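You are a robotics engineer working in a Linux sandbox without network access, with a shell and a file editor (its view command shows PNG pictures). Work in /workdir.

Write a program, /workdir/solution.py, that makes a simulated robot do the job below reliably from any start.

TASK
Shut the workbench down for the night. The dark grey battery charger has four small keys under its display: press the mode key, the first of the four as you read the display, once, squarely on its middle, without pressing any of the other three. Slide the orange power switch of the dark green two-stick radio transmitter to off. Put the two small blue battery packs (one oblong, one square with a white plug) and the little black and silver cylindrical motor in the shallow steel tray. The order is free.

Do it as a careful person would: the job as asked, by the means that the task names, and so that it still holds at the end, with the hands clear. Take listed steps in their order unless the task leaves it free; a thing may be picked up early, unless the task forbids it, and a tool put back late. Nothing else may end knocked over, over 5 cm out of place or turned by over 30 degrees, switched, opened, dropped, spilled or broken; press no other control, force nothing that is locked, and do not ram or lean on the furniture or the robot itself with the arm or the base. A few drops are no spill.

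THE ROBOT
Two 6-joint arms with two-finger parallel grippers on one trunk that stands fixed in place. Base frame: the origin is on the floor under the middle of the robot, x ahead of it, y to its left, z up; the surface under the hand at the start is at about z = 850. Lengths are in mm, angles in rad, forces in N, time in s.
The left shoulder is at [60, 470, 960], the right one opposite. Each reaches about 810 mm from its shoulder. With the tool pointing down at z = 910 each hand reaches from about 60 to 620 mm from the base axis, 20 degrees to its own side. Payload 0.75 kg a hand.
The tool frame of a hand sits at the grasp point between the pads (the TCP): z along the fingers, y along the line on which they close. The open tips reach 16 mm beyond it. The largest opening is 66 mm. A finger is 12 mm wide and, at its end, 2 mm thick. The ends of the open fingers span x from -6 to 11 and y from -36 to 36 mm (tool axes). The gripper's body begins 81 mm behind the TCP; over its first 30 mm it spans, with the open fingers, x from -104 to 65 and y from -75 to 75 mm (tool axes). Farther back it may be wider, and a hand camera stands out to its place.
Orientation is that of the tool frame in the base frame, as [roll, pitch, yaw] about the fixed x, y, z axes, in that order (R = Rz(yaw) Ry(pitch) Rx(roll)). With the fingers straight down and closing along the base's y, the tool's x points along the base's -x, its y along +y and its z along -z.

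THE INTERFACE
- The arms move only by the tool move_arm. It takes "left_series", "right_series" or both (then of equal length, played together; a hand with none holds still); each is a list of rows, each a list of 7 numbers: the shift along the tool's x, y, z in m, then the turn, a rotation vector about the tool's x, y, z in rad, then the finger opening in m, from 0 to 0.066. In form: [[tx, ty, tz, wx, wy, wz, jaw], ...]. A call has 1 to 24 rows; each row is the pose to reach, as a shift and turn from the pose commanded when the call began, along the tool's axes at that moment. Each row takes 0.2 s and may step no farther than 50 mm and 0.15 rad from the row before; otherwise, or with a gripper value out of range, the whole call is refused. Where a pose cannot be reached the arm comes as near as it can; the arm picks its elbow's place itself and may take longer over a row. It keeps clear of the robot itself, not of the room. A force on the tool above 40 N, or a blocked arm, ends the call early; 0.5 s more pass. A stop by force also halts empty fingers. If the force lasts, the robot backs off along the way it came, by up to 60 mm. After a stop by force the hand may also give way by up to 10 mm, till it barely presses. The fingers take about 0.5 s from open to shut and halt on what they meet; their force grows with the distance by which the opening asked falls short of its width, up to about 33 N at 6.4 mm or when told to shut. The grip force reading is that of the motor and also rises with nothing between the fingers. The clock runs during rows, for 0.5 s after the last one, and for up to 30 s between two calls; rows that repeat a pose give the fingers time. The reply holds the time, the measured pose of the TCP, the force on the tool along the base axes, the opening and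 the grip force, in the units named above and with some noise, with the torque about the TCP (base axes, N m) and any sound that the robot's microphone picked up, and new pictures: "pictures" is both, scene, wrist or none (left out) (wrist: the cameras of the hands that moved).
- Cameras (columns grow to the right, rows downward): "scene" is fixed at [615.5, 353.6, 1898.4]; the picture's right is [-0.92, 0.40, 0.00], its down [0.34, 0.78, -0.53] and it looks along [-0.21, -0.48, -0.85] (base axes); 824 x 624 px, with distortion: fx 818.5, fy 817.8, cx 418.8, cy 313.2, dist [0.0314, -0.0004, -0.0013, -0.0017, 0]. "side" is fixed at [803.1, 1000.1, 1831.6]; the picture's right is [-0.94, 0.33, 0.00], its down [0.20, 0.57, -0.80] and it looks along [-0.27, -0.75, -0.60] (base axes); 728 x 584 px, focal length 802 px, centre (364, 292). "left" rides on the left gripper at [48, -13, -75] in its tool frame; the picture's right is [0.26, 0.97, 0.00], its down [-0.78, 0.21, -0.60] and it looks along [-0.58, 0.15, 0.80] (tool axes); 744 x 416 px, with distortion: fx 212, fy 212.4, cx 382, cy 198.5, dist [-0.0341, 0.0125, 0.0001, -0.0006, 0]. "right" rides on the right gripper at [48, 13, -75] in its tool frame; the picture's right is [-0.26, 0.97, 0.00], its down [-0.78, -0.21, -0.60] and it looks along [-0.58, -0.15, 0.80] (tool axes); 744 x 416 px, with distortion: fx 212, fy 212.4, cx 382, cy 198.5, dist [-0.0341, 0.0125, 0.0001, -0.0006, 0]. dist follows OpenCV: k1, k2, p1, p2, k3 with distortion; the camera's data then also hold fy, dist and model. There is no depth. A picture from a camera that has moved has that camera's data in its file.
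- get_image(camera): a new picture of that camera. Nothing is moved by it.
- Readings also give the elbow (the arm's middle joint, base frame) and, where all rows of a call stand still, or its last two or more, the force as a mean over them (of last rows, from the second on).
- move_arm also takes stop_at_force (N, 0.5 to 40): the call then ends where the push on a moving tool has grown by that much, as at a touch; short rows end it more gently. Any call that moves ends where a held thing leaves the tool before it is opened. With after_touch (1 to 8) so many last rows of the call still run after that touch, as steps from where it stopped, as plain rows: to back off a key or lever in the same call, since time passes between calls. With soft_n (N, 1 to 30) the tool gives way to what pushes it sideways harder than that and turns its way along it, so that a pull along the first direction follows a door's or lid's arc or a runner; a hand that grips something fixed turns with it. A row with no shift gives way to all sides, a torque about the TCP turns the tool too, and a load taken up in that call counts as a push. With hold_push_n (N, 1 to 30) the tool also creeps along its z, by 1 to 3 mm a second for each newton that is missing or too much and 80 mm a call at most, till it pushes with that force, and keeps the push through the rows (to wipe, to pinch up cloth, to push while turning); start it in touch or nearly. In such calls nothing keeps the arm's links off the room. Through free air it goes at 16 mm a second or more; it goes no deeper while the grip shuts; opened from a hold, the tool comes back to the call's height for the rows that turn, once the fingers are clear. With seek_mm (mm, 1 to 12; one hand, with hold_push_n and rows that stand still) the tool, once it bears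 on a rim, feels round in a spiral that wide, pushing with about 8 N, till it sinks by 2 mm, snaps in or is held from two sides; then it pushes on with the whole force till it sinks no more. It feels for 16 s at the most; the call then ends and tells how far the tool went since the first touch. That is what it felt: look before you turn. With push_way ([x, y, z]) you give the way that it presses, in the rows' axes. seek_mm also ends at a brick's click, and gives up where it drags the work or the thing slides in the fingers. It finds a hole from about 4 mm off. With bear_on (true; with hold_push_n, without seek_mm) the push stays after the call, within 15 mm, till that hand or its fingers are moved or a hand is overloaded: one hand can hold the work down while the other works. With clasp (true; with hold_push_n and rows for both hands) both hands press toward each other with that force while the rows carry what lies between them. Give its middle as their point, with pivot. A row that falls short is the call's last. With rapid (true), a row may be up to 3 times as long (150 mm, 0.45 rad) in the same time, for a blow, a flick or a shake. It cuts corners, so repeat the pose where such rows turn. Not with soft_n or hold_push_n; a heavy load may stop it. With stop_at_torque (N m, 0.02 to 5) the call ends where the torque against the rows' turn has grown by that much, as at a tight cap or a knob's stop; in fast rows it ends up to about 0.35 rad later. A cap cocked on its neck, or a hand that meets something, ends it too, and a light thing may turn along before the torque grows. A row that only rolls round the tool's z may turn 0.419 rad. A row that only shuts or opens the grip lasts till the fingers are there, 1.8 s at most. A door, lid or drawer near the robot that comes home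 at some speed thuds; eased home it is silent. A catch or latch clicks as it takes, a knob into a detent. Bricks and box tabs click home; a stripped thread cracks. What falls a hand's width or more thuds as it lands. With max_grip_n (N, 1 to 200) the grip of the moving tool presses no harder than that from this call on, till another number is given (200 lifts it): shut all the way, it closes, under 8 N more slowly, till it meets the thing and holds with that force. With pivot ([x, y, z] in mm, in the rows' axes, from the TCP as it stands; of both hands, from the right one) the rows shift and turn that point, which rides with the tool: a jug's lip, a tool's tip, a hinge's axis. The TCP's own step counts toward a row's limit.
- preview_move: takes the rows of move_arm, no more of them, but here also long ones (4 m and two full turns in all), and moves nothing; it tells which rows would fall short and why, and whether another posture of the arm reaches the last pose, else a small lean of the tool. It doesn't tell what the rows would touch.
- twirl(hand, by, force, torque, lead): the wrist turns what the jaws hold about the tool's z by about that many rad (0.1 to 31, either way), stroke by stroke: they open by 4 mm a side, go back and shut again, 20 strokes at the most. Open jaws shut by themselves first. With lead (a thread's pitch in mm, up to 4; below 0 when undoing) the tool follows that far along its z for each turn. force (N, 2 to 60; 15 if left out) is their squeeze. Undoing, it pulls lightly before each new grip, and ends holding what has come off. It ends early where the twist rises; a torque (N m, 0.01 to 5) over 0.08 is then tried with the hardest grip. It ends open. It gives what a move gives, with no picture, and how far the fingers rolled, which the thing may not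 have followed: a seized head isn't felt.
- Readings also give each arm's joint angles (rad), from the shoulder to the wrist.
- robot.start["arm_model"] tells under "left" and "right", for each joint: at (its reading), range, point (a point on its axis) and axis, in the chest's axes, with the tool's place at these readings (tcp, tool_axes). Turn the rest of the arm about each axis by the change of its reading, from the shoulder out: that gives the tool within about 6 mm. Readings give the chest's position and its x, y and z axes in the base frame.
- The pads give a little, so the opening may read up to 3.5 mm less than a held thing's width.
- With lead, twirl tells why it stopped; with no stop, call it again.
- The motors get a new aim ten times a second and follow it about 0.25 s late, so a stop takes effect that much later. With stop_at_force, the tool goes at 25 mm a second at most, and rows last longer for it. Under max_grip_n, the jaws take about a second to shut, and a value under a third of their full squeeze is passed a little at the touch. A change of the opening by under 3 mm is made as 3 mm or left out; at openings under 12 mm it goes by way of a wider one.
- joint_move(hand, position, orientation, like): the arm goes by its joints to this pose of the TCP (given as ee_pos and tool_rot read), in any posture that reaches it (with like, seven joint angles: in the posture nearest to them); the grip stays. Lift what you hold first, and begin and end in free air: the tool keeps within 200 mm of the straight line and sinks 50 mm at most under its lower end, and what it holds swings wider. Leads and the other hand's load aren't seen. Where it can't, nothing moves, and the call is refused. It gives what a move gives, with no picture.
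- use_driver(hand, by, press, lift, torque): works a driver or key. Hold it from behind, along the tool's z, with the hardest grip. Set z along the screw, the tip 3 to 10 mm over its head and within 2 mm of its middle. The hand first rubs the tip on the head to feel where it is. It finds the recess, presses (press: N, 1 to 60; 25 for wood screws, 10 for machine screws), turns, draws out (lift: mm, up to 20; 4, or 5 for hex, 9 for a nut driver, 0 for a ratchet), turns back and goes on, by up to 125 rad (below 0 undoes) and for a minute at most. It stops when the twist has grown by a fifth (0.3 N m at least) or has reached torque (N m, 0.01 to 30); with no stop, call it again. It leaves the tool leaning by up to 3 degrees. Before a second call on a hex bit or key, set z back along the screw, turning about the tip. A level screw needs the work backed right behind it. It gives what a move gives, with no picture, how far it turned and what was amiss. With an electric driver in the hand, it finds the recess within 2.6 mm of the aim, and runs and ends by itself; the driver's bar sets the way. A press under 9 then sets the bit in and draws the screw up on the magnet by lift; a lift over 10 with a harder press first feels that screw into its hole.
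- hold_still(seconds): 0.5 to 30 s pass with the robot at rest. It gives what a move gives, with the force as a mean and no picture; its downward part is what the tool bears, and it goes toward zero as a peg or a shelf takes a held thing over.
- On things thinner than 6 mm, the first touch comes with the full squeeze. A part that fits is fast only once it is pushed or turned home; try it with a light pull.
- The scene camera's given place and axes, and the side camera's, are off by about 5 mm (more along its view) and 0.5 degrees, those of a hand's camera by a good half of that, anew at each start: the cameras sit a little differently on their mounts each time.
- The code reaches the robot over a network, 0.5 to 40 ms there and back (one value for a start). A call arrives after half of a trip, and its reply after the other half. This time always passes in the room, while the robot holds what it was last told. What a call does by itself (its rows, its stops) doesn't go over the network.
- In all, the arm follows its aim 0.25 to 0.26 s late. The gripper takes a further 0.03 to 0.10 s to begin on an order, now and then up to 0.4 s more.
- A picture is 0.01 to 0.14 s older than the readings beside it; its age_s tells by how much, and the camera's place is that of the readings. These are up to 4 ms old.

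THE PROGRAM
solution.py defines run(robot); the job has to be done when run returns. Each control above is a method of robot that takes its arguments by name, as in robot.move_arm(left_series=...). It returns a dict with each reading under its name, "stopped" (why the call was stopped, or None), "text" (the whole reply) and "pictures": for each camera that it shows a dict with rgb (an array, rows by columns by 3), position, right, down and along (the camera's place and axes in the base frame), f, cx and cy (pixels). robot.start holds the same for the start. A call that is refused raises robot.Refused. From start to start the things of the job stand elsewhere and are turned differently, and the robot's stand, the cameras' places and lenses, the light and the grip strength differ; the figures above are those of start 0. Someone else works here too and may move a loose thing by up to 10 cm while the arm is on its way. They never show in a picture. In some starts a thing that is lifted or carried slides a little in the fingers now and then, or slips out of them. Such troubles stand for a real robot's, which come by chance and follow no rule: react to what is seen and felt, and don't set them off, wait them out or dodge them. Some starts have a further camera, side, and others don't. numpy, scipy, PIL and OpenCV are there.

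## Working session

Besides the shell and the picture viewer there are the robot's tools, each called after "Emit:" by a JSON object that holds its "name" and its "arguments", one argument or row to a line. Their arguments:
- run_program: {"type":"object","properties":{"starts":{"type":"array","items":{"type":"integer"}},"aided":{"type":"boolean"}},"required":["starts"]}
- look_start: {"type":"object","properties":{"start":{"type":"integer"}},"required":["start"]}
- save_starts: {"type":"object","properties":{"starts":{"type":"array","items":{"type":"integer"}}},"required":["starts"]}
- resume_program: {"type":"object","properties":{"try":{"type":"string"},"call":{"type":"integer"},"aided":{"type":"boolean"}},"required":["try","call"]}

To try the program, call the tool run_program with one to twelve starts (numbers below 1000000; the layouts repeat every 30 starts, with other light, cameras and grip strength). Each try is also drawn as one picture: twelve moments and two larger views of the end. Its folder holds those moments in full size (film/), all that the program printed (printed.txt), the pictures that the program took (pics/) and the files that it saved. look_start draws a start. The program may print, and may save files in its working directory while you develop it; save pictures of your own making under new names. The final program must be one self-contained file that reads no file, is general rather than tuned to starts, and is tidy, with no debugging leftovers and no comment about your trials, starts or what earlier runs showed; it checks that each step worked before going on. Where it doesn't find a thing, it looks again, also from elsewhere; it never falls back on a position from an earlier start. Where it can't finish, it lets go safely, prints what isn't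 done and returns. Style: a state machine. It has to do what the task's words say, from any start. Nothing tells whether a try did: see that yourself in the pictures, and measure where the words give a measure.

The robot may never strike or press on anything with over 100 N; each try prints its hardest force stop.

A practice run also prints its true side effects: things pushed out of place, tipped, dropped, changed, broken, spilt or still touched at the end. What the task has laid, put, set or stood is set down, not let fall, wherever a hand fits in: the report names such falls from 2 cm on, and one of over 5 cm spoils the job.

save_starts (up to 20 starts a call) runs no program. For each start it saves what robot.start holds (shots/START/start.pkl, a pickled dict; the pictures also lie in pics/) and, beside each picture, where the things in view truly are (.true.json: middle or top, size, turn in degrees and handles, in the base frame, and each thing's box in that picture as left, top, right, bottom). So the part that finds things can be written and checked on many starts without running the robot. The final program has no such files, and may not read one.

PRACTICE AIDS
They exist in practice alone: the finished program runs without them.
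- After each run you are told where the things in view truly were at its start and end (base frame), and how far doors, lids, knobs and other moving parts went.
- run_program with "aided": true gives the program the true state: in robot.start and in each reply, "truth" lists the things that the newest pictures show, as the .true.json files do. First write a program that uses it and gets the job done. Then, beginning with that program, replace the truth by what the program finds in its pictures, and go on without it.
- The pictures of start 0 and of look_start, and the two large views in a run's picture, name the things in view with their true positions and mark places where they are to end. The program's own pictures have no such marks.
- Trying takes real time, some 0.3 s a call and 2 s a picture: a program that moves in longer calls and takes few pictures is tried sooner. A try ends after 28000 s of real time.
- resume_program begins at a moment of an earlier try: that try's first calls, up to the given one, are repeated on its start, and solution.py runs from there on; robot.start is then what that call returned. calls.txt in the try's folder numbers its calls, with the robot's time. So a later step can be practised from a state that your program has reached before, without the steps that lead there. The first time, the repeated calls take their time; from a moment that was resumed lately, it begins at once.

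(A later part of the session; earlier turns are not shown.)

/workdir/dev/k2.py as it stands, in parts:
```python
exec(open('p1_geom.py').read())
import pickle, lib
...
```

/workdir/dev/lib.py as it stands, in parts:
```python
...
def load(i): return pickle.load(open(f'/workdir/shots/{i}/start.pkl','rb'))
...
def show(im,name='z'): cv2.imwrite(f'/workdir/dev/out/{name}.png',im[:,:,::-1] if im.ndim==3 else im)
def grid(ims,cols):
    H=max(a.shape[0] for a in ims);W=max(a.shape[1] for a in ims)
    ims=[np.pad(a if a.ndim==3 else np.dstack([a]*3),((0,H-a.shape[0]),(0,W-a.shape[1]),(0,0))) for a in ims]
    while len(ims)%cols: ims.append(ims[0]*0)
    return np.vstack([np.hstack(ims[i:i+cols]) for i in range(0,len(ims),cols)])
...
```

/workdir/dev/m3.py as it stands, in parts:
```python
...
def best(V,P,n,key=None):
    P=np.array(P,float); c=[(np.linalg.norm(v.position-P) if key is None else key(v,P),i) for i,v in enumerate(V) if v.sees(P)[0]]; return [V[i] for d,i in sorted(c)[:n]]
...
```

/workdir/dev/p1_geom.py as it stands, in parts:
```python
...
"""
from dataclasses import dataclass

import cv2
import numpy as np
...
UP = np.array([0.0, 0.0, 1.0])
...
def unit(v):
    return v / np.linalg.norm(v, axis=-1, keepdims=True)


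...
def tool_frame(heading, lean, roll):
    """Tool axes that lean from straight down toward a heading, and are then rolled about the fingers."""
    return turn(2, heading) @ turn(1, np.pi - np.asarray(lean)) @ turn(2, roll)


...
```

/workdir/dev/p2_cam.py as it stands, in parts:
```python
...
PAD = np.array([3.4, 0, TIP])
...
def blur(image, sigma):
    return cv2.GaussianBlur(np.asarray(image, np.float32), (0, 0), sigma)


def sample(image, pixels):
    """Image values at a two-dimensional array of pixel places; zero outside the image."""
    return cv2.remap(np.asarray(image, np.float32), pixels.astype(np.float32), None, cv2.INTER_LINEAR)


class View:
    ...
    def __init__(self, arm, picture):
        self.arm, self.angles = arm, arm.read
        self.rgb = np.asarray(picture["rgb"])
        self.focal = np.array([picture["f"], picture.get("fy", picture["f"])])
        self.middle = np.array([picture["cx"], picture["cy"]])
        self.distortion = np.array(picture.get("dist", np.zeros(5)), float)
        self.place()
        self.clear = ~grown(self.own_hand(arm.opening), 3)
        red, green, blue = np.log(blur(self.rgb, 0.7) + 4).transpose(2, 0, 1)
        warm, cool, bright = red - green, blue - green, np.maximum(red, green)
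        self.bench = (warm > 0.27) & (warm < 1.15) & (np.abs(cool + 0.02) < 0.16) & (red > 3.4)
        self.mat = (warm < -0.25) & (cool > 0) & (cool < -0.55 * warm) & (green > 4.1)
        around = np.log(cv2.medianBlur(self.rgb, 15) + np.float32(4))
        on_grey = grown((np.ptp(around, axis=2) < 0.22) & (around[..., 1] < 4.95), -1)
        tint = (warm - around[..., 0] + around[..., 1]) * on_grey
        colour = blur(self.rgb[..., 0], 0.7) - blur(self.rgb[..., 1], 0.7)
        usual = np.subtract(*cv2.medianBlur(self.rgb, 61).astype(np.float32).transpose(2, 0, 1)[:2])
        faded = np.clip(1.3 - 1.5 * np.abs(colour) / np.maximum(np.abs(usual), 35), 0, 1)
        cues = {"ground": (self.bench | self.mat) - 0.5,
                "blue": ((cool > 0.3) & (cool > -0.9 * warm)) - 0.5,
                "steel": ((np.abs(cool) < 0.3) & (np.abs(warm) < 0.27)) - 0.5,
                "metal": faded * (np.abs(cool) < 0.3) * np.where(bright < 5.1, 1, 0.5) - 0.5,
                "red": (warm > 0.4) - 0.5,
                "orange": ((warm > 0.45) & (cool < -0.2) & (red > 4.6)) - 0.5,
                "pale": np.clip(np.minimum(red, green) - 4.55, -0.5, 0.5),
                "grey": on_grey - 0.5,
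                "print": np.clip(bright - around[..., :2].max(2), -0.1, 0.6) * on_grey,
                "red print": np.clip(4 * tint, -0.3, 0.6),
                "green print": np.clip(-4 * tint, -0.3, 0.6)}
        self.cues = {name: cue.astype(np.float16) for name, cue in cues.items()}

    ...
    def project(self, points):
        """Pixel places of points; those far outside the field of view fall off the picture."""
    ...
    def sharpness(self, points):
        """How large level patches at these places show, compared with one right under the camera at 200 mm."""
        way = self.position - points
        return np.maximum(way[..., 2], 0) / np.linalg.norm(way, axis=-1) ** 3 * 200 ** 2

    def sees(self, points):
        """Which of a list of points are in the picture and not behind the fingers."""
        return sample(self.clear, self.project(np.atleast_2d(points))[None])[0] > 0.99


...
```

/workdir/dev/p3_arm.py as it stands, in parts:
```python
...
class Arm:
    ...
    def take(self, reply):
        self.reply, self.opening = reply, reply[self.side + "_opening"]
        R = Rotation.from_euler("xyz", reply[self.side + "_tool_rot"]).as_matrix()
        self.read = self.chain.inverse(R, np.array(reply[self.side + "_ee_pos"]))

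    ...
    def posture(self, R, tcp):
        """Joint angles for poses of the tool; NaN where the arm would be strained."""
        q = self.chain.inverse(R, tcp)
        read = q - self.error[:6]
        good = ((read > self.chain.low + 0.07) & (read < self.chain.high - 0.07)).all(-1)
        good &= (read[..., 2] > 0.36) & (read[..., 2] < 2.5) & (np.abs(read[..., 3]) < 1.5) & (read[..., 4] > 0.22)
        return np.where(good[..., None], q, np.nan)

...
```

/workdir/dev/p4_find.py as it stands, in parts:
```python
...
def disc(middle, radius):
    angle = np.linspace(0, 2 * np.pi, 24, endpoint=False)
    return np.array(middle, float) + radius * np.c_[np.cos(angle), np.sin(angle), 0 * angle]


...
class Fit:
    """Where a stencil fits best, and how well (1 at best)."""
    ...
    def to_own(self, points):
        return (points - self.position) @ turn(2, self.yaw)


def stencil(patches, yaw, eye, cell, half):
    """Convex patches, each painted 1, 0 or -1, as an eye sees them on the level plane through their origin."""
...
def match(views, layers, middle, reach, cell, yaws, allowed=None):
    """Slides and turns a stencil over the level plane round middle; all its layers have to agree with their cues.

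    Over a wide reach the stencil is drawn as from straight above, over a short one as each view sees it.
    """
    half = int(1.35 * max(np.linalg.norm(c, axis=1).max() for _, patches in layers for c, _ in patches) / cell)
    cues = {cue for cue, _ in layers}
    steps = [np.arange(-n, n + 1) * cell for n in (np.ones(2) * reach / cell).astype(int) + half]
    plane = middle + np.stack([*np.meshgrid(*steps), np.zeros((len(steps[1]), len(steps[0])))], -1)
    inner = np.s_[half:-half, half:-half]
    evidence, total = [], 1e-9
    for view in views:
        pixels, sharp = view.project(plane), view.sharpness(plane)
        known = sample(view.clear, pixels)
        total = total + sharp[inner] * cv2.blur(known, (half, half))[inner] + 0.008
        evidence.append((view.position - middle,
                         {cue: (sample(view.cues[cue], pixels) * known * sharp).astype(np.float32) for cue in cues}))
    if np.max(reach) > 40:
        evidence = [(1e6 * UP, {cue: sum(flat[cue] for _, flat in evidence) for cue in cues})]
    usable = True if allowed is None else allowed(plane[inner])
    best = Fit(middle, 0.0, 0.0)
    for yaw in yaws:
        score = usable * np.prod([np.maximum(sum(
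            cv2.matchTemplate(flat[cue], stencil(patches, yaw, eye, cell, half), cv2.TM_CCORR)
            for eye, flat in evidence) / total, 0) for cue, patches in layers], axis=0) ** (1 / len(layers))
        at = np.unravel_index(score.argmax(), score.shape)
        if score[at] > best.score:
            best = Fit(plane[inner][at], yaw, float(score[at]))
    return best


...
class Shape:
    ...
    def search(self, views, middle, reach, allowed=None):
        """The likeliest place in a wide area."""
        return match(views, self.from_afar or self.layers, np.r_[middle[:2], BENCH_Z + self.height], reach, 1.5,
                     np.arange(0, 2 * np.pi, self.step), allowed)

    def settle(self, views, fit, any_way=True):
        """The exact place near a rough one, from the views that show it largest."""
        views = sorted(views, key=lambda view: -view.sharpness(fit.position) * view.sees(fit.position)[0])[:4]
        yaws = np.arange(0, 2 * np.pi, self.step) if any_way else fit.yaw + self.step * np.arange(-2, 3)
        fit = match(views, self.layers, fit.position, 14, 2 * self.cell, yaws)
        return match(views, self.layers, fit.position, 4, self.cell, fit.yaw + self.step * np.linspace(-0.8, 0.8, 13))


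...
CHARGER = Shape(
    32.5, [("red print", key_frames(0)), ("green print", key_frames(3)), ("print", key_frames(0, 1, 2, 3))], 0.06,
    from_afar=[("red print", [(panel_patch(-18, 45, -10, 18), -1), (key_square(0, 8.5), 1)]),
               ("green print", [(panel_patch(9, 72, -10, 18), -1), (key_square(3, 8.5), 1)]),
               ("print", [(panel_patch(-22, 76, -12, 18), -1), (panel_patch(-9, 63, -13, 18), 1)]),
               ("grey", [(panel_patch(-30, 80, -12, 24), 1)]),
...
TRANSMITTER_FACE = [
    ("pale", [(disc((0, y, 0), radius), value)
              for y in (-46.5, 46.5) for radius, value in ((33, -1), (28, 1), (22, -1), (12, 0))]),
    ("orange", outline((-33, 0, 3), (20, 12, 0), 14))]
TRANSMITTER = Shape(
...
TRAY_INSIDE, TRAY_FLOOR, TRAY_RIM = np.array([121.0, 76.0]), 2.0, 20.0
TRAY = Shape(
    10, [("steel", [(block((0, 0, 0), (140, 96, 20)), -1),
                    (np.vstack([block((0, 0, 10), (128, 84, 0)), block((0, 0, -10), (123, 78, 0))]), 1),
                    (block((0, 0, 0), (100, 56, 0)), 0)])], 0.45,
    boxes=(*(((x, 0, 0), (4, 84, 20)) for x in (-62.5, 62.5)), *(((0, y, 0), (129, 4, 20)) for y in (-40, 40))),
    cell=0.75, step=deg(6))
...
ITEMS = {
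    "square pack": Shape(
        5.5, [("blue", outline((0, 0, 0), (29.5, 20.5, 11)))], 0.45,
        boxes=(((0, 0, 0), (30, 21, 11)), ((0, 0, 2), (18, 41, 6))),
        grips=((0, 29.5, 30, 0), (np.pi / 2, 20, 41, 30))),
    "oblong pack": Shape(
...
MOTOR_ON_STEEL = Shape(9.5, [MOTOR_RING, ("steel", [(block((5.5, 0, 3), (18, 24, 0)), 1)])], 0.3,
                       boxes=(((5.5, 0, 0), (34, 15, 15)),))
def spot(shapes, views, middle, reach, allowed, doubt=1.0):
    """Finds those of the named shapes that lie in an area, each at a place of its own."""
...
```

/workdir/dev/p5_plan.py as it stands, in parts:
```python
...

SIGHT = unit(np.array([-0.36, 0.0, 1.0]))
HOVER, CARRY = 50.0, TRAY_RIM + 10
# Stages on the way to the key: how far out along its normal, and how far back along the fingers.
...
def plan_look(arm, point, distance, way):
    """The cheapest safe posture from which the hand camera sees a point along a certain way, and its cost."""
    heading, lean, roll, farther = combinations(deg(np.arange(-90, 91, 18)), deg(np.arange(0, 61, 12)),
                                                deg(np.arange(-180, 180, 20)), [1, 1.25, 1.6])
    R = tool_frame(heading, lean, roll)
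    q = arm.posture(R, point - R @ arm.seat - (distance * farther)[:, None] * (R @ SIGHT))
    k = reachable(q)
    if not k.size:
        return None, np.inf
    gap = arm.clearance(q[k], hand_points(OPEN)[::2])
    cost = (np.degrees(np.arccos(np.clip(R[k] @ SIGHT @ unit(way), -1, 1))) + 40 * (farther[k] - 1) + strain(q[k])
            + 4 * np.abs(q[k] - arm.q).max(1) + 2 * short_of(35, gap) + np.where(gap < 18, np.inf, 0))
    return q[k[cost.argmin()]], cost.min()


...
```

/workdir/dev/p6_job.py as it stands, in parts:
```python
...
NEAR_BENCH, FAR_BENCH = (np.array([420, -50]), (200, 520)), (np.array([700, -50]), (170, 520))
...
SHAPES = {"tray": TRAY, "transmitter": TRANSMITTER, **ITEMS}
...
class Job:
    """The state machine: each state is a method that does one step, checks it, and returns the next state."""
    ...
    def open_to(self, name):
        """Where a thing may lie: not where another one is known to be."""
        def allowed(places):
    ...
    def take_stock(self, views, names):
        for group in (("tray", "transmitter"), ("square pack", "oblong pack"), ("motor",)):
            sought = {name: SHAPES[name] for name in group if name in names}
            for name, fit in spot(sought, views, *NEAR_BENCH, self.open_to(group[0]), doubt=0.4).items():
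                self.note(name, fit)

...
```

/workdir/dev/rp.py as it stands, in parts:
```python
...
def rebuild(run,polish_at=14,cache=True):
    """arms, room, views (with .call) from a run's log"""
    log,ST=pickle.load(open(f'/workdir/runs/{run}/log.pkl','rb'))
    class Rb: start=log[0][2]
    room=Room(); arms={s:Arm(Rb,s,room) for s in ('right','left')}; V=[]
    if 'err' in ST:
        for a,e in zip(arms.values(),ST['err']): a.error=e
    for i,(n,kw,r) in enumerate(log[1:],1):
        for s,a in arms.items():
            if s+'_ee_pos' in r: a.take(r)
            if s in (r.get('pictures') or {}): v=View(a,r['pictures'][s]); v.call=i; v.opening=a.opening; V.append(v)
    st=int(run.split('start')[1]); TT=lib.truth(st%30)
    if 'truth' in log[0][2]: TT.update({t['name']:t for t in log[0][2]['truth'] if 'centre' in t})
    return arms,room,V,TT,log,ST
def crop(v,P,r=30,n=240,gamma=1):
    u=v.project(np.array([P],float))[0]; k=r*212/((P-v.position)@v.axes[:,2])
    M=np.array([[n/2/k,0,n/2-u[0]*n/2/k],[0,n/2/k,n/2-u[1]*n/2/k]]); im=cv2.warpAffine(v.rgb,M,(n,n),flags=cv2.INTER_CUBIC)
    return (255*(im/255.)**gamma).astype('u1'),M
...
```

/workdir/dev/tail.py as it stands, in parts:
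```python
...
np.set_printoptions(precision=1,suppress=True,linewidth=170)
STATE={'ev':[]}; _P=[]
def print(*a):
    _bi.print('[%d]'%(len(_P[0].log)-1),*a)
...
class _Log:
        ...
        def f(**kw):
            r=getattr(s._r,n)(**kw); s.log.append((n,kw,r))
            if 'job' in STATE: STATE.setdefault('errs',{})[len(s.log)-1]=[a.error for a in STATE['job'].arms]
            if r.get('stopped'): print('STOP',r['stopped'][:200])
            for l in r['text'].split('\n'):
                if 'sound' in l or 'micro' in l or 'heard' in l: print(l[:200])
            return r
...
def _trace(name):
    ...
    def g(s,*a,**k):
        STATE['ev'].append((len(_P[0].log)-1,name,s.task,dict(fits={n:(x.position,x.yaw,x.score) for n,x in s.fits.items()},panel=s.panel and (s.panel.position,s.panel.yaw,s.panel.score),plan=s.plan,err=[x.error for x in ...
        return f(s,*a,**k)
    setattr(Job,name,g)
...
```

View /workdir/runs/007_start0/film.png

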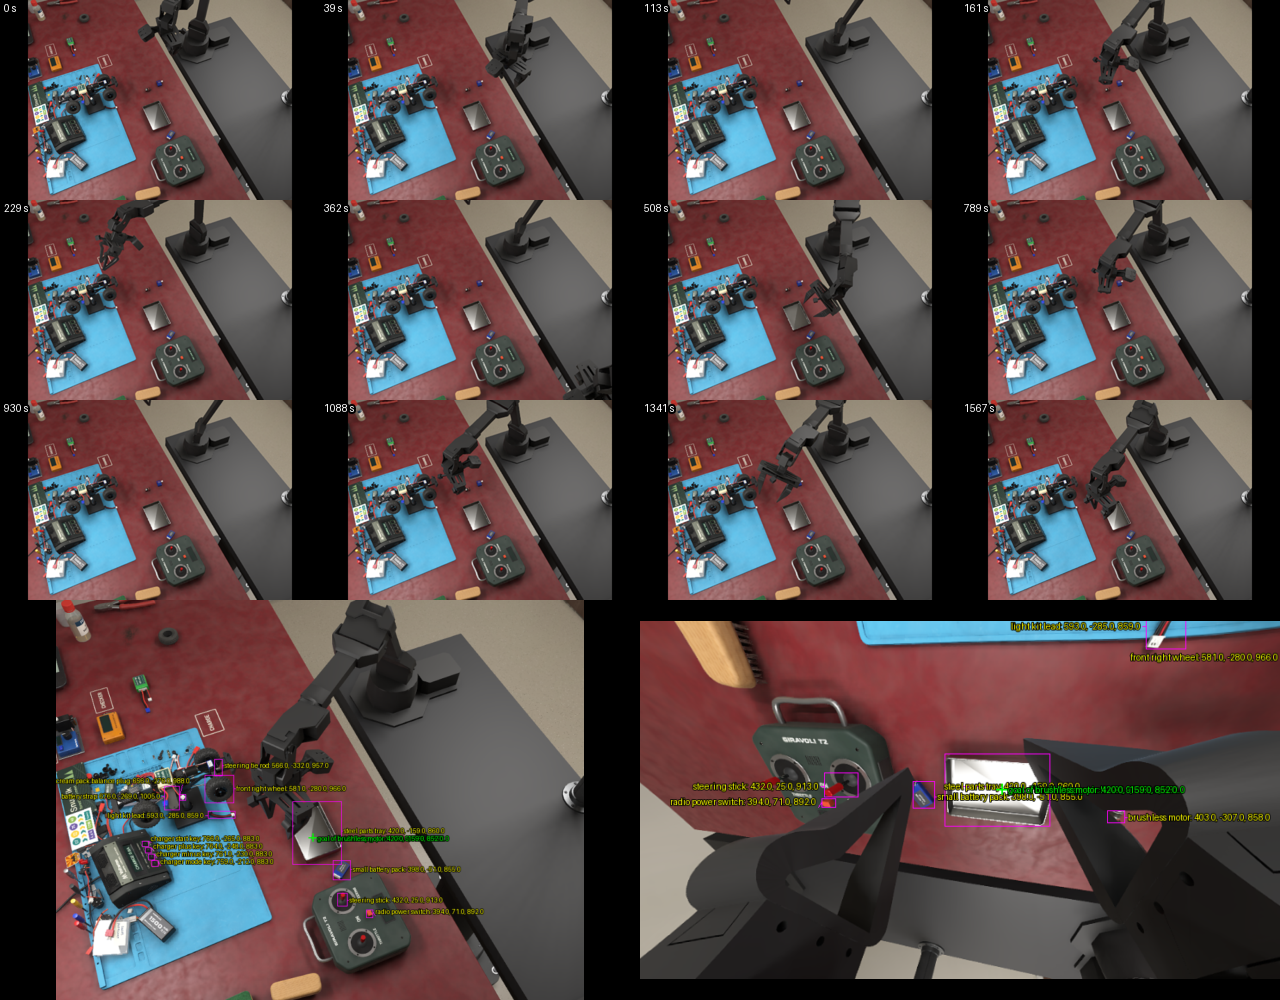

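```bash
cd /workdir/runs/007_start0; ls; ls pics | wc -l; head -50 calls.txt | cut -c1-150; tail -3 calls.txt | cut -c1-300; tail -3 printed.txt
```

```text
calls.txt
film
film.png
pics
printed.txt
solution.py
744
1 0.8 s joint_move
2 1.6 s joint_move
3 4.3 s move_arm
4 6.2 s move_arm
5 8.4 s move_arm
6 11.4 s move_arm
7 14.9 s move_arm
8 19.4 s move_arm
9 23.1 s move_arm
10 27.0 s move_arm
11 32.8 s move_arm
12 34.1 s move_arm
13 36.7 s move_arm
14 39.3 s move_arm
15 42.2 s move_arm
16 45.9 s move_arm
17 50.5 s move_arm
18 54.5 s move_arm
19 58.6 s move_arm
20 76.6 s move_arm
21 79.0 s move_arm
22 83.0 s move_arm
23 85.8 s move_arm
24 89.7 s move_arm
25 92.2 s move_arm
26 94.6 s move_arm
27 97.5 s move_arm
28 100.9 s move_arm
29 105.4 s move_arm
30 109.0 s move_arm
31 112.9 s move_arm
32 118.6 s move_arm
33 120.0 s move_arm
34 122.5 s move_arm
35 124.9 s move_arm
36 127.8 s move_arm
37 131.2 s move_arm
38 135.7 s move_arm
39 139.4 s move_arm
40 142.9 s move_arm
41 147.7 s move_arm
42 151.6 s move_arm
43 156.1 s move_arm
44 158.7 s move_arm
45 161.0 s move_arm
46 163.3 s move_arm
47 166.2 s move_arm
48 169.9 s move_arm
49 172.5 s move_arm
50 175.6 s move_arm
444 1555.2 s move_arm
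445 1559.2 s move_arm
446 1566.8 s move_arm
[369] square pack: the tray is not to be seen
[395] oblong pack: the tray is not to be seen
[421] oblong pack: the tray is not to be seen
```

```bash
cd /workdir/dev; cat > n3.py <<'E'
from rp import *
arms,room,V,TT,log,ST=rebuild('006_start0'); S=V[:14]
t=time.time(); f=TRAY.search(S,*NEAR_BENCH); print(f,time.time()-t); g=TRAY.settle(S,f); print(g,time.time()-t)
for v in S:
    print(v.sees(f.position),v.sharpness(f.position),TRAY.settle([v],f))
print(spot({'tray':TRAY},S,*NEAR_BENCH,lambda p:np.ones(p.shape[:-1],bool),0.4))
E
python n3.py; free -g; nproc
```

```text
Fit(position=array([ 420. , -165.5,  860. ]), yaw=np.float64(1.5707963267948968), score=0.5295452774911662) 0.7800028324127197
Fit(position=array([ 420.8, -164. ,  860. ]), yaw=np.float64(1.5428710587629875), score=0.7284139367132724) 1.2891089916229248
[ True] 0.05690839222557456 Fit(position=array([ 426.8, -182.8,  860. ]), yaw=np.float64(1.5707963267948968), score=0.4848896871836441)
[False] 0.11842704840580179 Fit(position=array([ 425.2, -173. ,  860. ]), yaw=np.float64(1.5847589608108514), score=1.0992504974152473)
[ True] 0.23475380171951704 Fit(position=array([ 420. , -166.2,  860. ]), yaw=np.float64(1.5847589608108514), score=0.7347961400641503)
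[ True] 0.1447739776728534 Fit(position=array([ 420.8, -173. ,  860. ]), yaw=np.float64(1.5707963267948968), score=0.7711881990133743)
[False] 0.07603500357496312 Fit(position=array([ 428.2, -164.8,  860. ]), yaw=np.float64(2.171189589480946), score=2.3852445330113313e-16)
[ True] 0.0282620482364729 Fit(position=array([ 417. , -182.8,  860. ]), yaw=np.float64(1.5707963267948968), score=0.4279031634504539)
[False] 0.050866200495570994 Fit(position=array([ 414.8, -157.2,  860. ]), yaw=np.float64(2.9321531433504737), score=1.5080037056765515e-16)
[False] 0.1952059808386164 Fit(position=array([ 435.8, -182.8,  860. ]), yaw=np.float64(3.001966313430247), score=3.366321626160649)
[ True] 0.2614345878967741 Fit(position=array([ 421.5, -163.2,  860. ]), yaw=np.float64(1.5289084247470328), score=0.7145971269822329)
[False] 0.2638966532013627 Fit(position=array([ 402.8, -170.8,  860. ]), yaw=np.float64(2.408554367752175), score=1.625756155200102)
[False] 0.32627313986965834 Fit(position=array([ 422.2, -163.2,  860. ]), yaw=np.float64(1.5568336927789421), score=0.9274948194021939)
[False] 0.2522821390941714 Fit(position=array([ 421.5, -165.5,  860. ]), yaw=np.float64(1.5707963267948968), score=0.9361528070288101)
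[ True] 0.10742145316124617 Fit(position=array([ 422.2, -151.2,  860. ]), yaw=np.float64(1.598721594826806), score=0.623587695389305)
[ True] 0.18122712548111186 Fit(position=array([ 419.2, -160.2,  860. ]), yaw=np.float64(1.5707963267948968), score=0.815681904383193)
{'tray': Fit(position=array([ 420.8, -164. ,  860. ]), yaw=np.float64(1.5428710587629875), score=0.7284139367132724)}
               total        used        free      shared  buff/cache   available
Mem:               3           0           3           0           0           3
Swap:              0           0           0
2
```

```bash
cd /workdir/dev; python - <<'E'
s=open('p4_find.py').read()
i=s.index("    inner = np.s_"); j=s.index("    best = Fit(middle")
s=s[:i]+'''    inner = np.s_[half:-half, half:-half]
    pixels = [view.project(plane) for view in views]
    weights = np.array([sample(view.clear, at) * view.sharpness(plane) for view, at in zip(views, pixels)])
    weights = (weights / (weights.sum(0) + 0.005)).astype(np.float32)
    evidence = [(view.position - middle, {cue: sample(view.cues()[cue], at) * weight for cue in cues})
                for view, at, weight in zip(views, pixels, weights)]
    if np.max(reach) > 40:
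        evidence = [(1e6 * UP, {cue: sum(flat[cue] for _, flat in evidence) for cue in cues})]
    usable = True if allowed is None else allowed(plane[inner])
'''+s[j:]
s=s.replace("for eye, flat in evidence) / total, 0)","for eye, flat in evidence), 0)")
open('p4_find.py','w').write(s)
s=open('p2_cam.py').read()
s=s.replace('''        red, green, blue = np.log(blur(self.rgb, 0.7) + 4).transpose(2, 0, 1)
        warm, cool, bright = red - green, blue - green, np.maximum(red, green)
        self.bench = (warm > 0.27) & (warm < 1.15) & (np.abs(cool + 0.02) < 0.16) & (red > 3.4)
        self.mat = (warm < -0.25) & (cool > 0) & (cool < -0.55 * warm) & (green > 4.1)
''','''        red, green, warm, cool = self.colours()
        self.bench = (warm > 0.27) & (warm < 1.15) & (np.abs(cool + 0.02) < 0.16) & (red > 3.4)
        self.mat = (warm < -0.25) & (cool > 0) & (cool < -0.55 * warm) & (green > 4.1)

    def colours(self):
        """The logarithms of red and green, and by how much those of red and of blue exceed that of green."""
        red, green, blue = np.log(blur(self.rgb, 0.7) + 4).transpose(2, 0, 1)
        return red, green, red - green, blue - green

    @lru_cache(maxsize=16)
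    def cues(self):
        """Pictures that are about 0.5 where a certain kind of surface shows, and less elsewhere."""
        red, green, warm, cool = self.colours()
        bright = np.maximum(red, green)
''')
s=s.replace("self.cues = {name: cue.astype(np.float16) for name, cue in cues.items()}","return {name: cue.astype(np.float16) for name, cue in cues.items()}")
open('p2_cam.py','w').write(s)
s=open('p1_geom.py').read()
s=s.replace("from dataclasses import dataclass\n","from dataclasses import dataclass\nfrom functools import lru_cache\n")
open('p1_geom.py','w').write(s)
s=open('p5_plan.py').read()
s=s.replace("SIGHT = unit(np.array([-0.36, 0.0, 1.0]))\n","")
s=s.replace("    R = tool_frame(heading, lean, roll)\n    q = arm.posture(R, point - R @ arm.seat - (distance * farther)[:, None] * (R @ SIGHT))","    R = tool_frame(heading, lean, roll)\n    sight = R @ unit(PAD + [12, 0, 0] - arm.seat)\n    q = arm.posture(R, point - R @ arm.seat - (distance * farther)[:, None] * sight)")
s=s.replace("R[k] @ SIGHT @ unit(way)","sight[k] @ unit(way)")
open('p5_plan.py','w').write(s)
s=open('tail.py').read()
s=s.replace("        return f(s,*a,**k)","        if name=='recover':\n            STATE['n']=STATE.get('n',0)+1\n            if STATE['n']>MAXREC: raise KeyError('dev abort')\n        return f(s,*a,**k)").replace("STATE={'ev':[]};","MAXREC=2; STATE={'ev':[]};")
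open('tail.py','w').write(s)
E
cat > n3.py <<'E'
from rp import *
NM={'square pack':'flat battery pack','oblong pack':'small battery pack','motor':'brushless motor','tray':'steel parts tray','transmitter':'radio power switch'}
for run in ['006_start0','006_start2','006_start9','006_start19']:
    arms,room,V,TT,log,ST=rebuild(run); S=V[:14]
    class Rb: start=log[0][2]
    j=Job(Rb); t=time.time(); j.take_stock(S,SHAPES); print(run,'%.1fs'%(time.time()-t))
    for n,f in j.fits.items():
        P=np.array(TT[NM[n]]['centre'])+([28,0,0] if n=='transmitter' else 0); near=sorted([v for v in V[14:] if v.sees(P)[0]],key=lambda v:np.linalg.norm(v.position-P))[:3]
        t=time.time(); h=[spot({n:SHAPES[n]},[v],f.position,150,j.open_to(n),0).get(n) for v in near]
        print('  %-11s %.2f'%(n,f.score),(f.position-P)[:2],'%.0f |'%np.degrees(f.yaw),*['%.2f %s %.0f'%(k.score,(k.position-P)[:2],np.degrees(k.yaw)) if k else 'None' for k in h],TT[NM[n]].get('yaw'),'%.1fs'%(time.time()-t))
    print('  ',CHARGER.search(S,*FAR_BENCH),TT['charger mode key']['centre'])
E
python n3.py
```

```text
006_start0 12.9s
  tray        0.78 [ 0.8 -5. ] 88 | 0.77 [ 0.8 -4.2] 90 0.85 [ 0.8 -5. ] 89 0.87 [ 0.8 -3.5] 90 -90.0 0.9s
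  transmitter 0.41 [ 4.5 -4.5] -1 | 0.48 [ 4.5 -5. ] -1 0.48 [ 4.5 -4.5] -1 0.41 [-37.5 -28.5] 242 None 4.4s
  square pack 0.82 [ 3.5 -5. ] 84 | 0.80 [ 3.  -4.5] 81 0.76 [ 2.5 -4.5] 81 0.78 [ 3. -5.] 81 83.0 0.6s
  oblong pack 0.76 [ 1.5 -5. ] 212 | 0.87 [ 1.5 -4.5] 214 0.84 [ 1.5 -5. ] 212 0.70 [ 2.5 -5. ] 212 -146.0 0.3s
  motor       0.45 [-2.5 -5. ] 174 | 0.66 [-1.5 -4. ] 174 0.68 [-2. -4.] 176 0.43 [-1. -4.] 172 85.0 0.4s
   Fit(position=array([ 755.5, -219.5,  882.5]), yaw=np.float64(0.0), score=0.12253469973802567) [759.0, -212.0, 883.0]
006_start2 13.7s
  tray        0.80 [7.5 1. ] 89 | 0.76 [6.  1.8] 91 0.82 [5.2 0.2] 90 0.80 [ 7.5 -0.5] 89 -90.0 0.9s
  transmitter 0.51 [5.  1.5] 0 | 0.46 [4. 2.] 0 0.54 [5. 2.] 1 0.35 [5.5 3.5] 0 None 3.7s
  square pack 0.84 [ 4.  -4.5] 161 | 0.81 [ 3.5 -4.5] 159 0.84 [ 3.5 -4. ] 159 0.77 [ 4. -5.] 159 -21.0 0.3s
  oblong pack 0.79 [6.  0.5] 32 | 0.66 [5. 0.] 32 0.87 [5.5 1. ] 30 0.84 [6. 0.] 32 31.0 0.4s
  motor       0.36 [6.  2.5] 103 | 0.61 [7.  1.5] 107 0.62 [7.5 2.5] 107 0.17 [1. 0.] 107 15.0 0.9s
   Fit(position=array([ 760. , -257. ,  882.5]), yaw=np.float64(0.0), score=0.13301046192646027) [758.0, -262.0, 883.0]
006_start9 14.4s
  tray        0.81 [ 0. -2.] 91 | 0.82 [-0.8 -2. ] 91 0.88 [ 0.  -1.2] 90 0.42 [10.5 -2.8] 91 -90.0 1.0s
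  transmitter 0.44 [ 0. -2.] 1 | 0.48 [-0.5 -2. ] 1 0.47 [ 0.  -0.5] 1 0.52 [-1. -2.] 0 None 4.1s
  oblong pack 0.79 [ 0.  -1.5] 304 | 0.83 [-0.5 -1.5] 302 0.87 [-0.5 -1.5] 304 0.85 [ 0.  -1.5] 304 -57.0 0.3s
  square pack 0.78 [0. 3.] 4 | 0.84 [-1.   3.5] 4 0.82 [-1.  3.] 6 0.78 [0.  3.5] 4 -176.0 0.2s
  motor       0.34 [ 0.5 -1. ] 291 | 0.58 [-1. -1.] 294 0.57 [-1.5 -1.5] 296 0.37 [  1.5 -12. ] 272 -155.0 0.5s
   Fit(position=array([ 754. , -212. ,  882.5]), yaw=np.float64(0.0), score=0.13788244128227234) [759.0, -212.0, 883.0]
006_start19 14.4s
  tray        0.79 [3.  1.8] 91 | 0.82 [3.8 2.5] 91 0.80 [2.2 2.5] 90 0.93 [2.2 1.8] 90 -90.0 1.0s
  transmitter 0.44 [2.5 2.5] 0 | 0.45 [2.5 2.5] 0 0.52 [2.5 2.5] 0 0.31 [2. 2.] 0 None 4.3s
  square pack 0.78 [ 1.  -3.5] 167 | 0.81 [ 0.5 -3.5] 167 0.80 [ 0.5 -4. ] 165 0.41 [ 0. -4.] 163 -15.0 0.6s
  oblong pack 0.77 [1.5 2. ] 169 | 0.81 [2.  1.5] 169 0.88 [1. 1.] 169 None 169.0 0.2s
  motor       0.29 [2.5 3. ] 101 | 0.65 [3.  3.5] 101 0.50 [2.  2.5] 103 0.57 [2.5 3. ] 103 11.0 0.5s
   Fit(position=array([ 760. , -359. ,  882.5]), yaw=np.float64(0.10471975511965978), score=0.20456963777542114) [759.0, -362.0, 883.0]
```

```bash
cd /workdir/dev; python - <<'E'
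s=open('p4_find.py').read()
s=s.replace('''    ("pale", [(disc((0, y, 0), radius), value)
              for y in (-46.5, 46.5) for radius, value in ((33, -1), (28, 1), (22, -1), (12, 0))]),
''','''    *(("pale", [(disc((0, y, 0), radius), value) for radius, value in ((33, -1), (28, 1), (22, -1), (12, 0))])
      for y in (-46.5, 46.5)),
''')
open('p4_find.py','w').write(s)
E
python n3.py | grep transm; ./mk
```

```text
  transmitter 0.40 [ 4.  -4.5] -1 | 0.48 [ 4. -5.] -1 0.47 [ 4.5 -4.5] -1 0.41 [ 4.5 -4.5] -1 None 6.1s
  transmitter 0.51 [5.  1.5] 0 | 0.45 [4. 2.] 0 0.55 [4.5 2. ] 1 0.33 [5.  3.5] 0 None 6.5s
  transmitter 0.43 [-0.5 -2. ] 1 | 0.48 [-0.5 -2. ] 0 0.42 [-0.5 -1. ] 0 0.52 [-1. -2.] 0 None 5.7s
  transmitter 0.42 [2.  2.5] 0 | 0.41 [2.5 2.5] 0 0.52 [2.  2.5] 0 0.25 [1.5 2. ] 0 None 5.3s
```

Emit:
{"name": "run_program", "arguments": {
  "starts": [0],
  "aided": true
}}

```text
start 0: the program ran to its end; ended at 314 s after 98 calls; force stops 0; side effects: none; picture: runs/008_start0/film.png
truly, at the start (base frame, mm): charger mode key middle [759.0, -212.0, 883.0], slid to -0.0 (shut 0.0, open 1.0); radio power switch middle [406.0, 71.0, 892.0], slid to 10.0 (shut 0.0, open 10.0); flat battery pack middle [332.0, -319.0, 856.0], turned 83.0 degrees; steel parts tray top [420.0, -159.0, 852.0], turned -90.0 degrees; small battery pack middle [398.0, -51.0, 855.0], turned -146.0 degrees; brushless motor middle [403.0, -307.0, 858.0], turned 85.0 degrees; charger minus key middle [761.0, -230.0, 883.0], slid to -0.0 (shut 0.0, open 1.0); charger plus key middle [764.0, -248.0, 883.0], slid to -0.0 (shut 0.0, open 1.0); charger start key middle [766.0, -265.0, 883.0], slid to -0.0 (shut 0.0, open 1.0); steering tie rod middle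 [566.0, -332.0, 957.0], turned to -0.0 degrees (shut 0.0, open 30.0); front right wheel middle [581.0, -280.0, 966.0], turned to -0.0 degrees (shut 0.0, open 360.0); steel parts tray middle [420.0, -159.0, 860.0], turned -90.0 degrees; front left wheel middle [581.0, -382.0, 938.0], turned to -0.0 degrees (shut 0.0, open 360.0); pickup body shell middle [689.0, 455.0, 888.0], turned -90.0 degrees; cream pack balance plug middle [656.0, -276.0, 988.0], turned -35.0 degrees; balance wire middle [660.0, -293.0, 996.0]
truly, at the end (base frame, mm): charger mode key middle [759.0, -212.0, 883.0], slid to -0.0 (shut 0.0, open 1.0); radio power switch middle [406.0, 71.0, 892.0], slid to 10.0 (shut 0.0, open 10.0); flat battery pack middle [417.0, -177.0, 858.0], turned 37.0 degrees; steel parts tray top [420.0, -156.0, 852.0], turned -91.0 degrees; small battery pack middle [428.0, -131.0, 857.0], turned -159.0 degrees; brushless motor middle [404.0, -114.0, 860.0], turned 40.0 degrees; charger minus key middle [761.0, -230.0, 883.0], slid to -0.0 (shut 0.0, open 1.0); charger plus key middle [764.0, -248.0, 883.0], slid to -0.0 (shut 0.0, open 1.0); charger start key middle [766.0, -265.0, 883.0], slid to -0.0 (shut 0.0, open 1.0); front right wheel middle [581.0, -280.0, 966.0], turned to -0.0 degrees (shut 0.0, open 360.0); steering tie rod middle [566.0, -332.0, 957.0], turned to -0.0 degrees (shut 0.0, open 30.0); cream pack balance plug middle [656.0, -276.0, 988.0], turned -35.0 degrees; light kit lead middle [593.0, -285.0, 859.0], turned -90.0 degrees; balance wire middle [661.0, -289.0, 995.0]; balance wire middle [660.0, -293.0, 996.0]; battery strap middle [675.0, -268.0, 1003.0], turned to 180.0 degrees (shut 0.0, open 180.0)
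truly, parts that move: charger mode key slides from 0 (shut) to 1 (open) mm: -0 at the start, -0 to -0 on the way, -0 at the end; radio power switch slides from 0 (shut) to 10 (open) mm: 10 at the start, 10 to 10 on the way, 10 at the end; charger minus key slides from 0 (shut) to 1 (open) mm: -0 at the start, -0 to -0 on the way, -0 at the end; charger plus key slides from 0 (shut) to 1 (open) mm: -0 at the start, -0 to -0 on the way, -0 at the end; charger start key slides from 0 (shut) to 1 (open) mm: -0 at the start, -0 to -0 on the way, -0 at the end; steering tie rod turns from 0 (shut) to 30 (open) degrees: -0 at the start, -0 to -0 on the way, -0 at the end; front right wheel turns from 0 (shut) to 360 (open) degrees: -0 at the start, -0 to -0 on the way, -0 at the end; front left wheel turns from 0 (shut) to 360 (open) degrees: -0 at the start, -0 to -0 on the way, -0 at the end
[27] square pack: no way into the tray from here
[65] check [ 428.2 -136.5  857. ] 199 0.88
[73] motor: no way into the tray from here
[98] motor: no clear way to take it to the tray
[98] Traceback (most recent call last):
  File "solution.py", line 1399, in run
    try: j.run()
         ~~~~~^^
  File "solution.py", line 1040, in run
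    state = state()
  File "solution.py", line 1392, in g
    if STATE['n']>MAXREC: raise KeyError('dev abort')
                          ^^^^^^^^^^^^^^^^^^^^^^^^^^^
KeyError: 'dev abort'

[98] cpu 73
```

View /workdir/runs/008_start0/film.png

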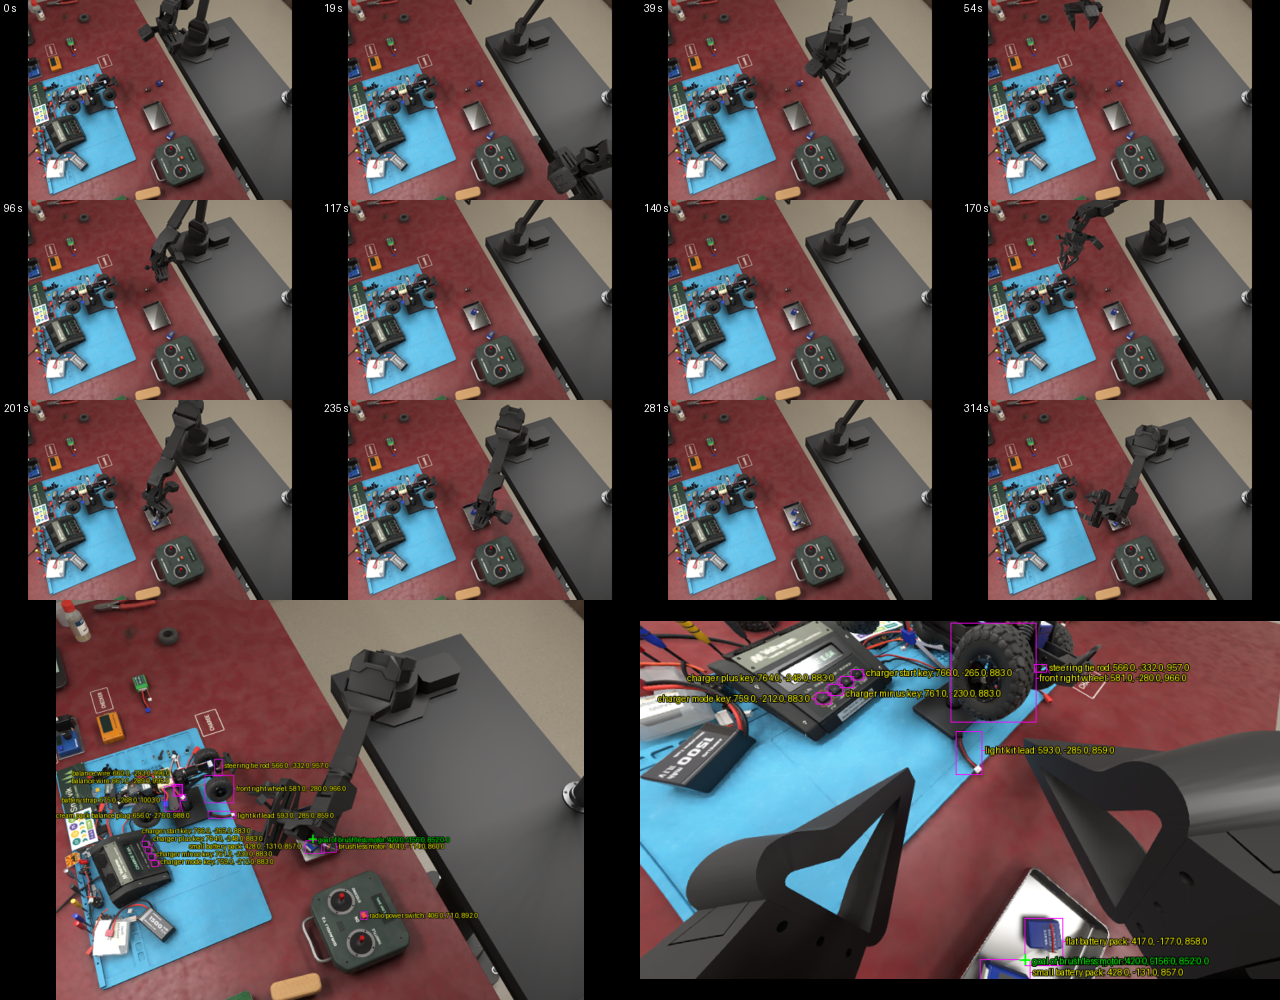

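```bash
cd /workdir/dev; cat > ev.py <<'E'
import sys,pickle,numpy as np,cv2
from lib import show,grid
np.set_printoptions(precision=1,suppress=True,linewidth=190)
run=sys.argv[1]; log,ST=pickle.load(open(f'/workdir/runs/{run}/log.pkl','rb'))
if len(sys.argv)==2:
    print(' '.join('%d:%s'%(e[0],e[1]) for e in ST['ev']))
    print('pics',[i for i,(n,k,r) in enumerate(log) if r.get('pictures')])
else:
    ims=[]
    for i in map(int,sys.argv[2:]):
        for s,p in log[i][2]['pictures'].items():
            im=np.array(p['rgb']).copy(); cv2.putText(im,str(i),(5,25),0,0.9,(255,255,0),2); ims.append(cv2.resize(im,None,fx=.7,fy=.7,interpolation=cv2.INTER_AREA))
    show(grid(ims,3))
E
python ev.py 008_start0
```

```text
0:survey 19:choose 19:find_item 21:hover 22:take_hold 26:carry 27:recover 30:choose 30:find_item 51:choose 51:find_item 53:hover 54:take_hold 58:carry 60:set_down 64:check_tray 65:choose 65:find_item 67:hover 68:take_hold 72:carry 73:recover 76:choose 76:find_item 97:hover 98:recover
pics [0, 4, 5, 6, 7, 8, 9, 10, 13, 14, 15, 16, 17, 18, 19, 20, 21, 22, 24, 26, 27, 31, 32, 33, 35, 36, 37, 38, 39, 40, 41, 44, 45, 46, 47, 48, 49, 50, 51, 52, 53, 54, 56, 58, 59, 60, 65, 66, 67, 68, 70, 72, 73, 77, 78, 79, 81, 82, 83, 84, 85, 86, 87, 90, 91, 92, 93, 94, 95, 96, 97, 98]
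```

```bash
cd /workdir/dev; python ev.py 008_start0 22 24 26 27 31 32 60 65 70 72 73 77
```

```text
(no output)
```

View /workdir/dev/out/z.png

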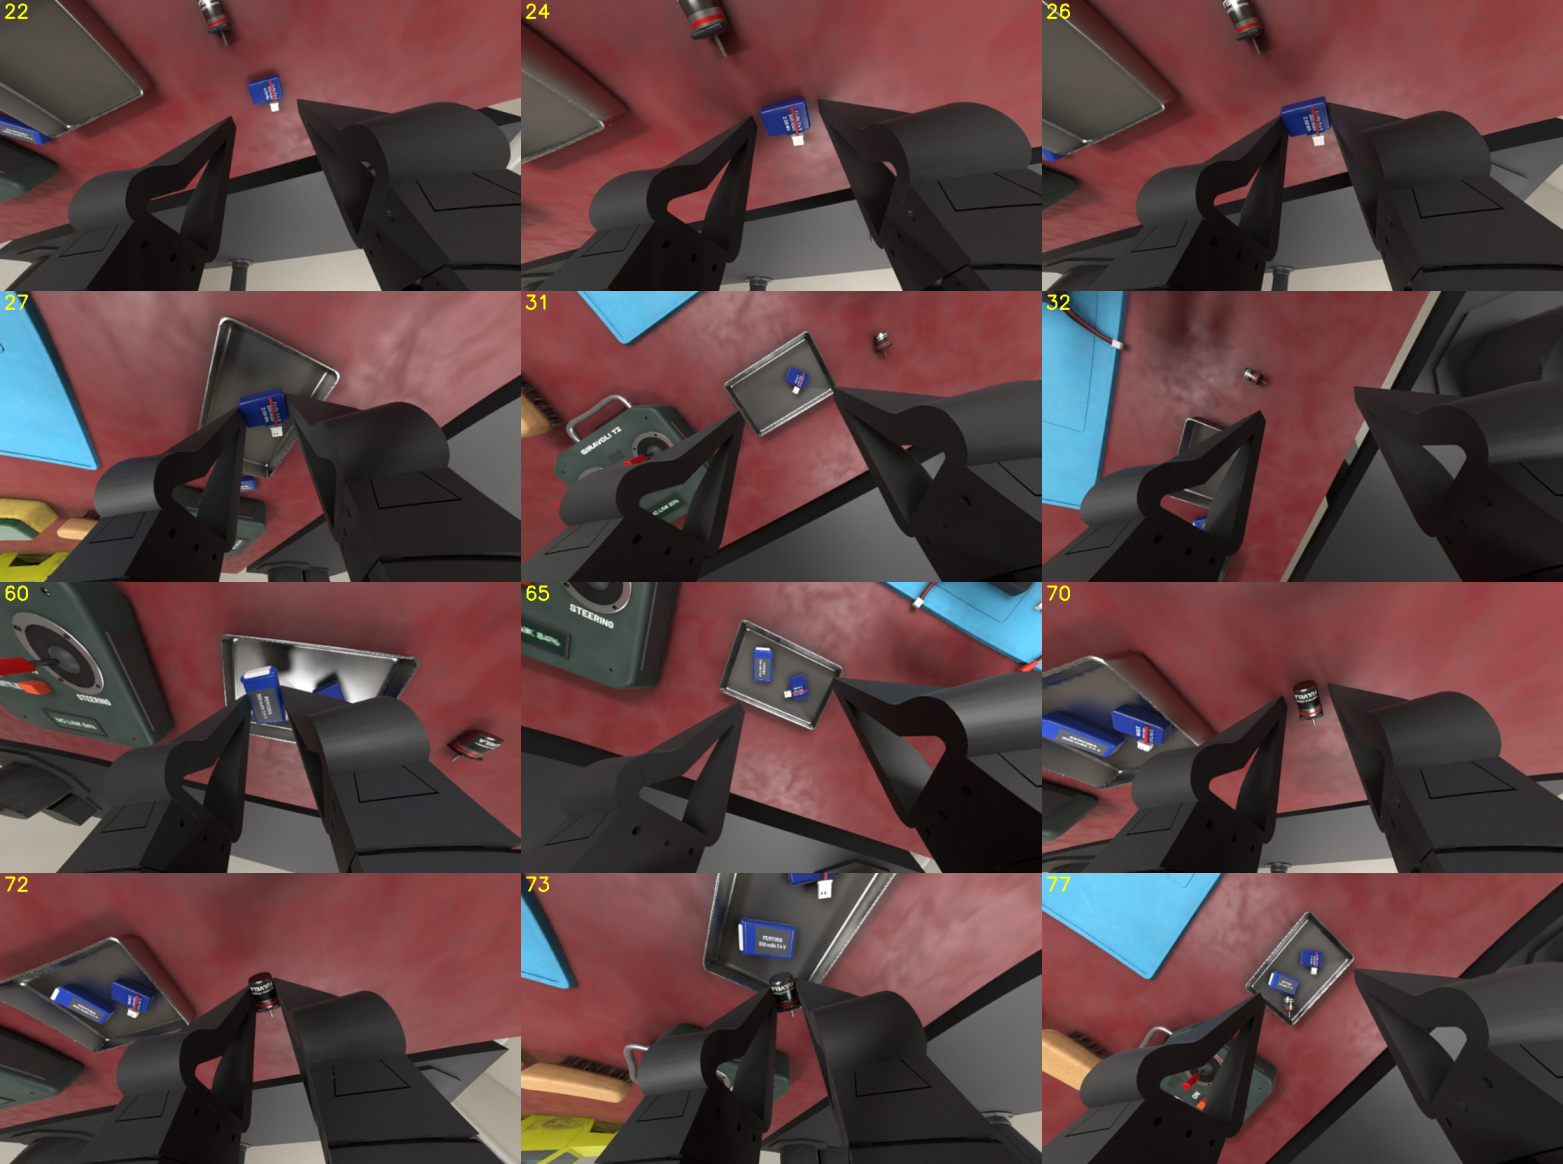

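```bash
cd /workdir/dev; python - <<'E'
s=open('p4_find.py').read()
s=s.replace('''            best = Fit(plane[inner][at], yaw, float(score[at]))
    return best
''','''            best, (row, column) = Fit(plane[inner][at], yaw, float(score[at])), at
    if best.score:
        used = sum(np.abs(stencil(patches, best.yaw, evidence[0][0], cell, half)) for _, patches in layers)
        seen = weights.sum(0)[row:row + 2 * half + 1, column:column + 2 * half + 1]
        best.score /= max(np.average(seen, weights=used), 0.4)
    return best
''')
s=s.replace('''    Over a wide reach the stencil is drawn as from straight above, over a short one as each view sees it.
''','''    Over a wide reach the stencil is drawn as from straight above, over a short one as each view sees it.
    The score is that of the part in sight.
''')
open('p4_find.py','w').write(s)
s=open('rp.py').read()
s=s.replace("            if s+'_ee_pos' in r: a.take(r)\n","            if s+'_ee_pos' in r: a.take(r)\n            if 'errs' in ST: a.error=ST['errs'].get(max(i+1,20),ST['err'])[s=='left']\n")
s+='''
def at(V,i): return [v for v in V if v.call==i][0]
def fits_at(ST,i): return {n:Fit(*f) for n,f in [e for e in ST['ev'] if e[0]<=i][-1][3]['fits'].items()}
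Fit.__repr__=lambda f:'%s %.0f %.2f'%(f.position,np.degrees(f.yaw),f.score)
'''
open('rp.py','w').write(s)
E
cat > n4.py <<'E'
from rp import *
arms,room,V,TT,log,ST=rebuild('008_start0')
for i in (27,60,73):
    f=fits_at(ST,i-1)['tray']; print(i,f,TRAY.settle([at(V,i)],f,False), '| shifted',TRAY.settle([at(V,i)],Fit(f.position+[40,0,0],f.yaw,0),False).score,TRAY.settle([at(V,i)],Fit(f.position+[0,40,0],f.yaw,0),False).score)
print(fits_at(ST,97)['motor'])
ims=[]
for i in (31,65,77,78,96,97):
    v=at(V,i); f=fits_at(ST,i)['tray']
    ok=lambda p:(np.abs(f.to_own(p)[...,:2])<TRAY_INSIDE/2-6).all(-1)
    print(i,spot(dict(ITEMS,motor=MOTOR_ON_STEEL),[v],f.position,70,ok,0))
    im,M=crop(v,f.position,r=80,n=400,gamma=0.7); ims+=[im]
show(grid(ims,3))
E
python n4.py
```

```text
27 [ 420.8 -163.2  860. ] 89 0.85 [ 420.8 -164.   860. ] 89 0.96 | shifted 0.103285 0.46267053
60 [ 421.5 -163.2  860. ] 89 0.81 [ 420.8 -164.   860. ] 90 0.93 | shifted 0.44584927 0.510072
73 [ 420.8 -164.   860. ] 89 0.85 [ 420.  -163.2  860. ] 88 0.94 | shifted 0.21564648 0.7001671
[ 615.5 -301.5  857.5] 137 0.34
31 {'square pack': [ 420.2 -188.8  855.5] 37 0.82}
65 {'oblong pack': [ 428.2 -136.   855. ] 199 0.89, 'square pack': [ 421.2 -188.5  855.5] 38 0.81, 'motor': [ 441.8 -216.5  859.5] 304 0.73}
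77 {'oblong pack': [ 428.8 -135.5  855. ] 199 0.85, 'square pack': [ 420.8 -186.5  855.5] 36 0.82}
78 {'square pack': [ 421.2 -184.5  855.5] 36 0.87, 'oblong pack': [ 429.2 -133.   855. ] 199 0.86, 'motor': [ 400.8 -122.5  859.5] 172 0.53}
96 {'square pack': [ 420.8 -184.5  855.5] 43 0.82, 'oblong pack': [ 427.8 -133.5  855. ] 199 0.76}
97 {'oblong pack': [ 416.  -187.2  855. ] 219 0.54}
```

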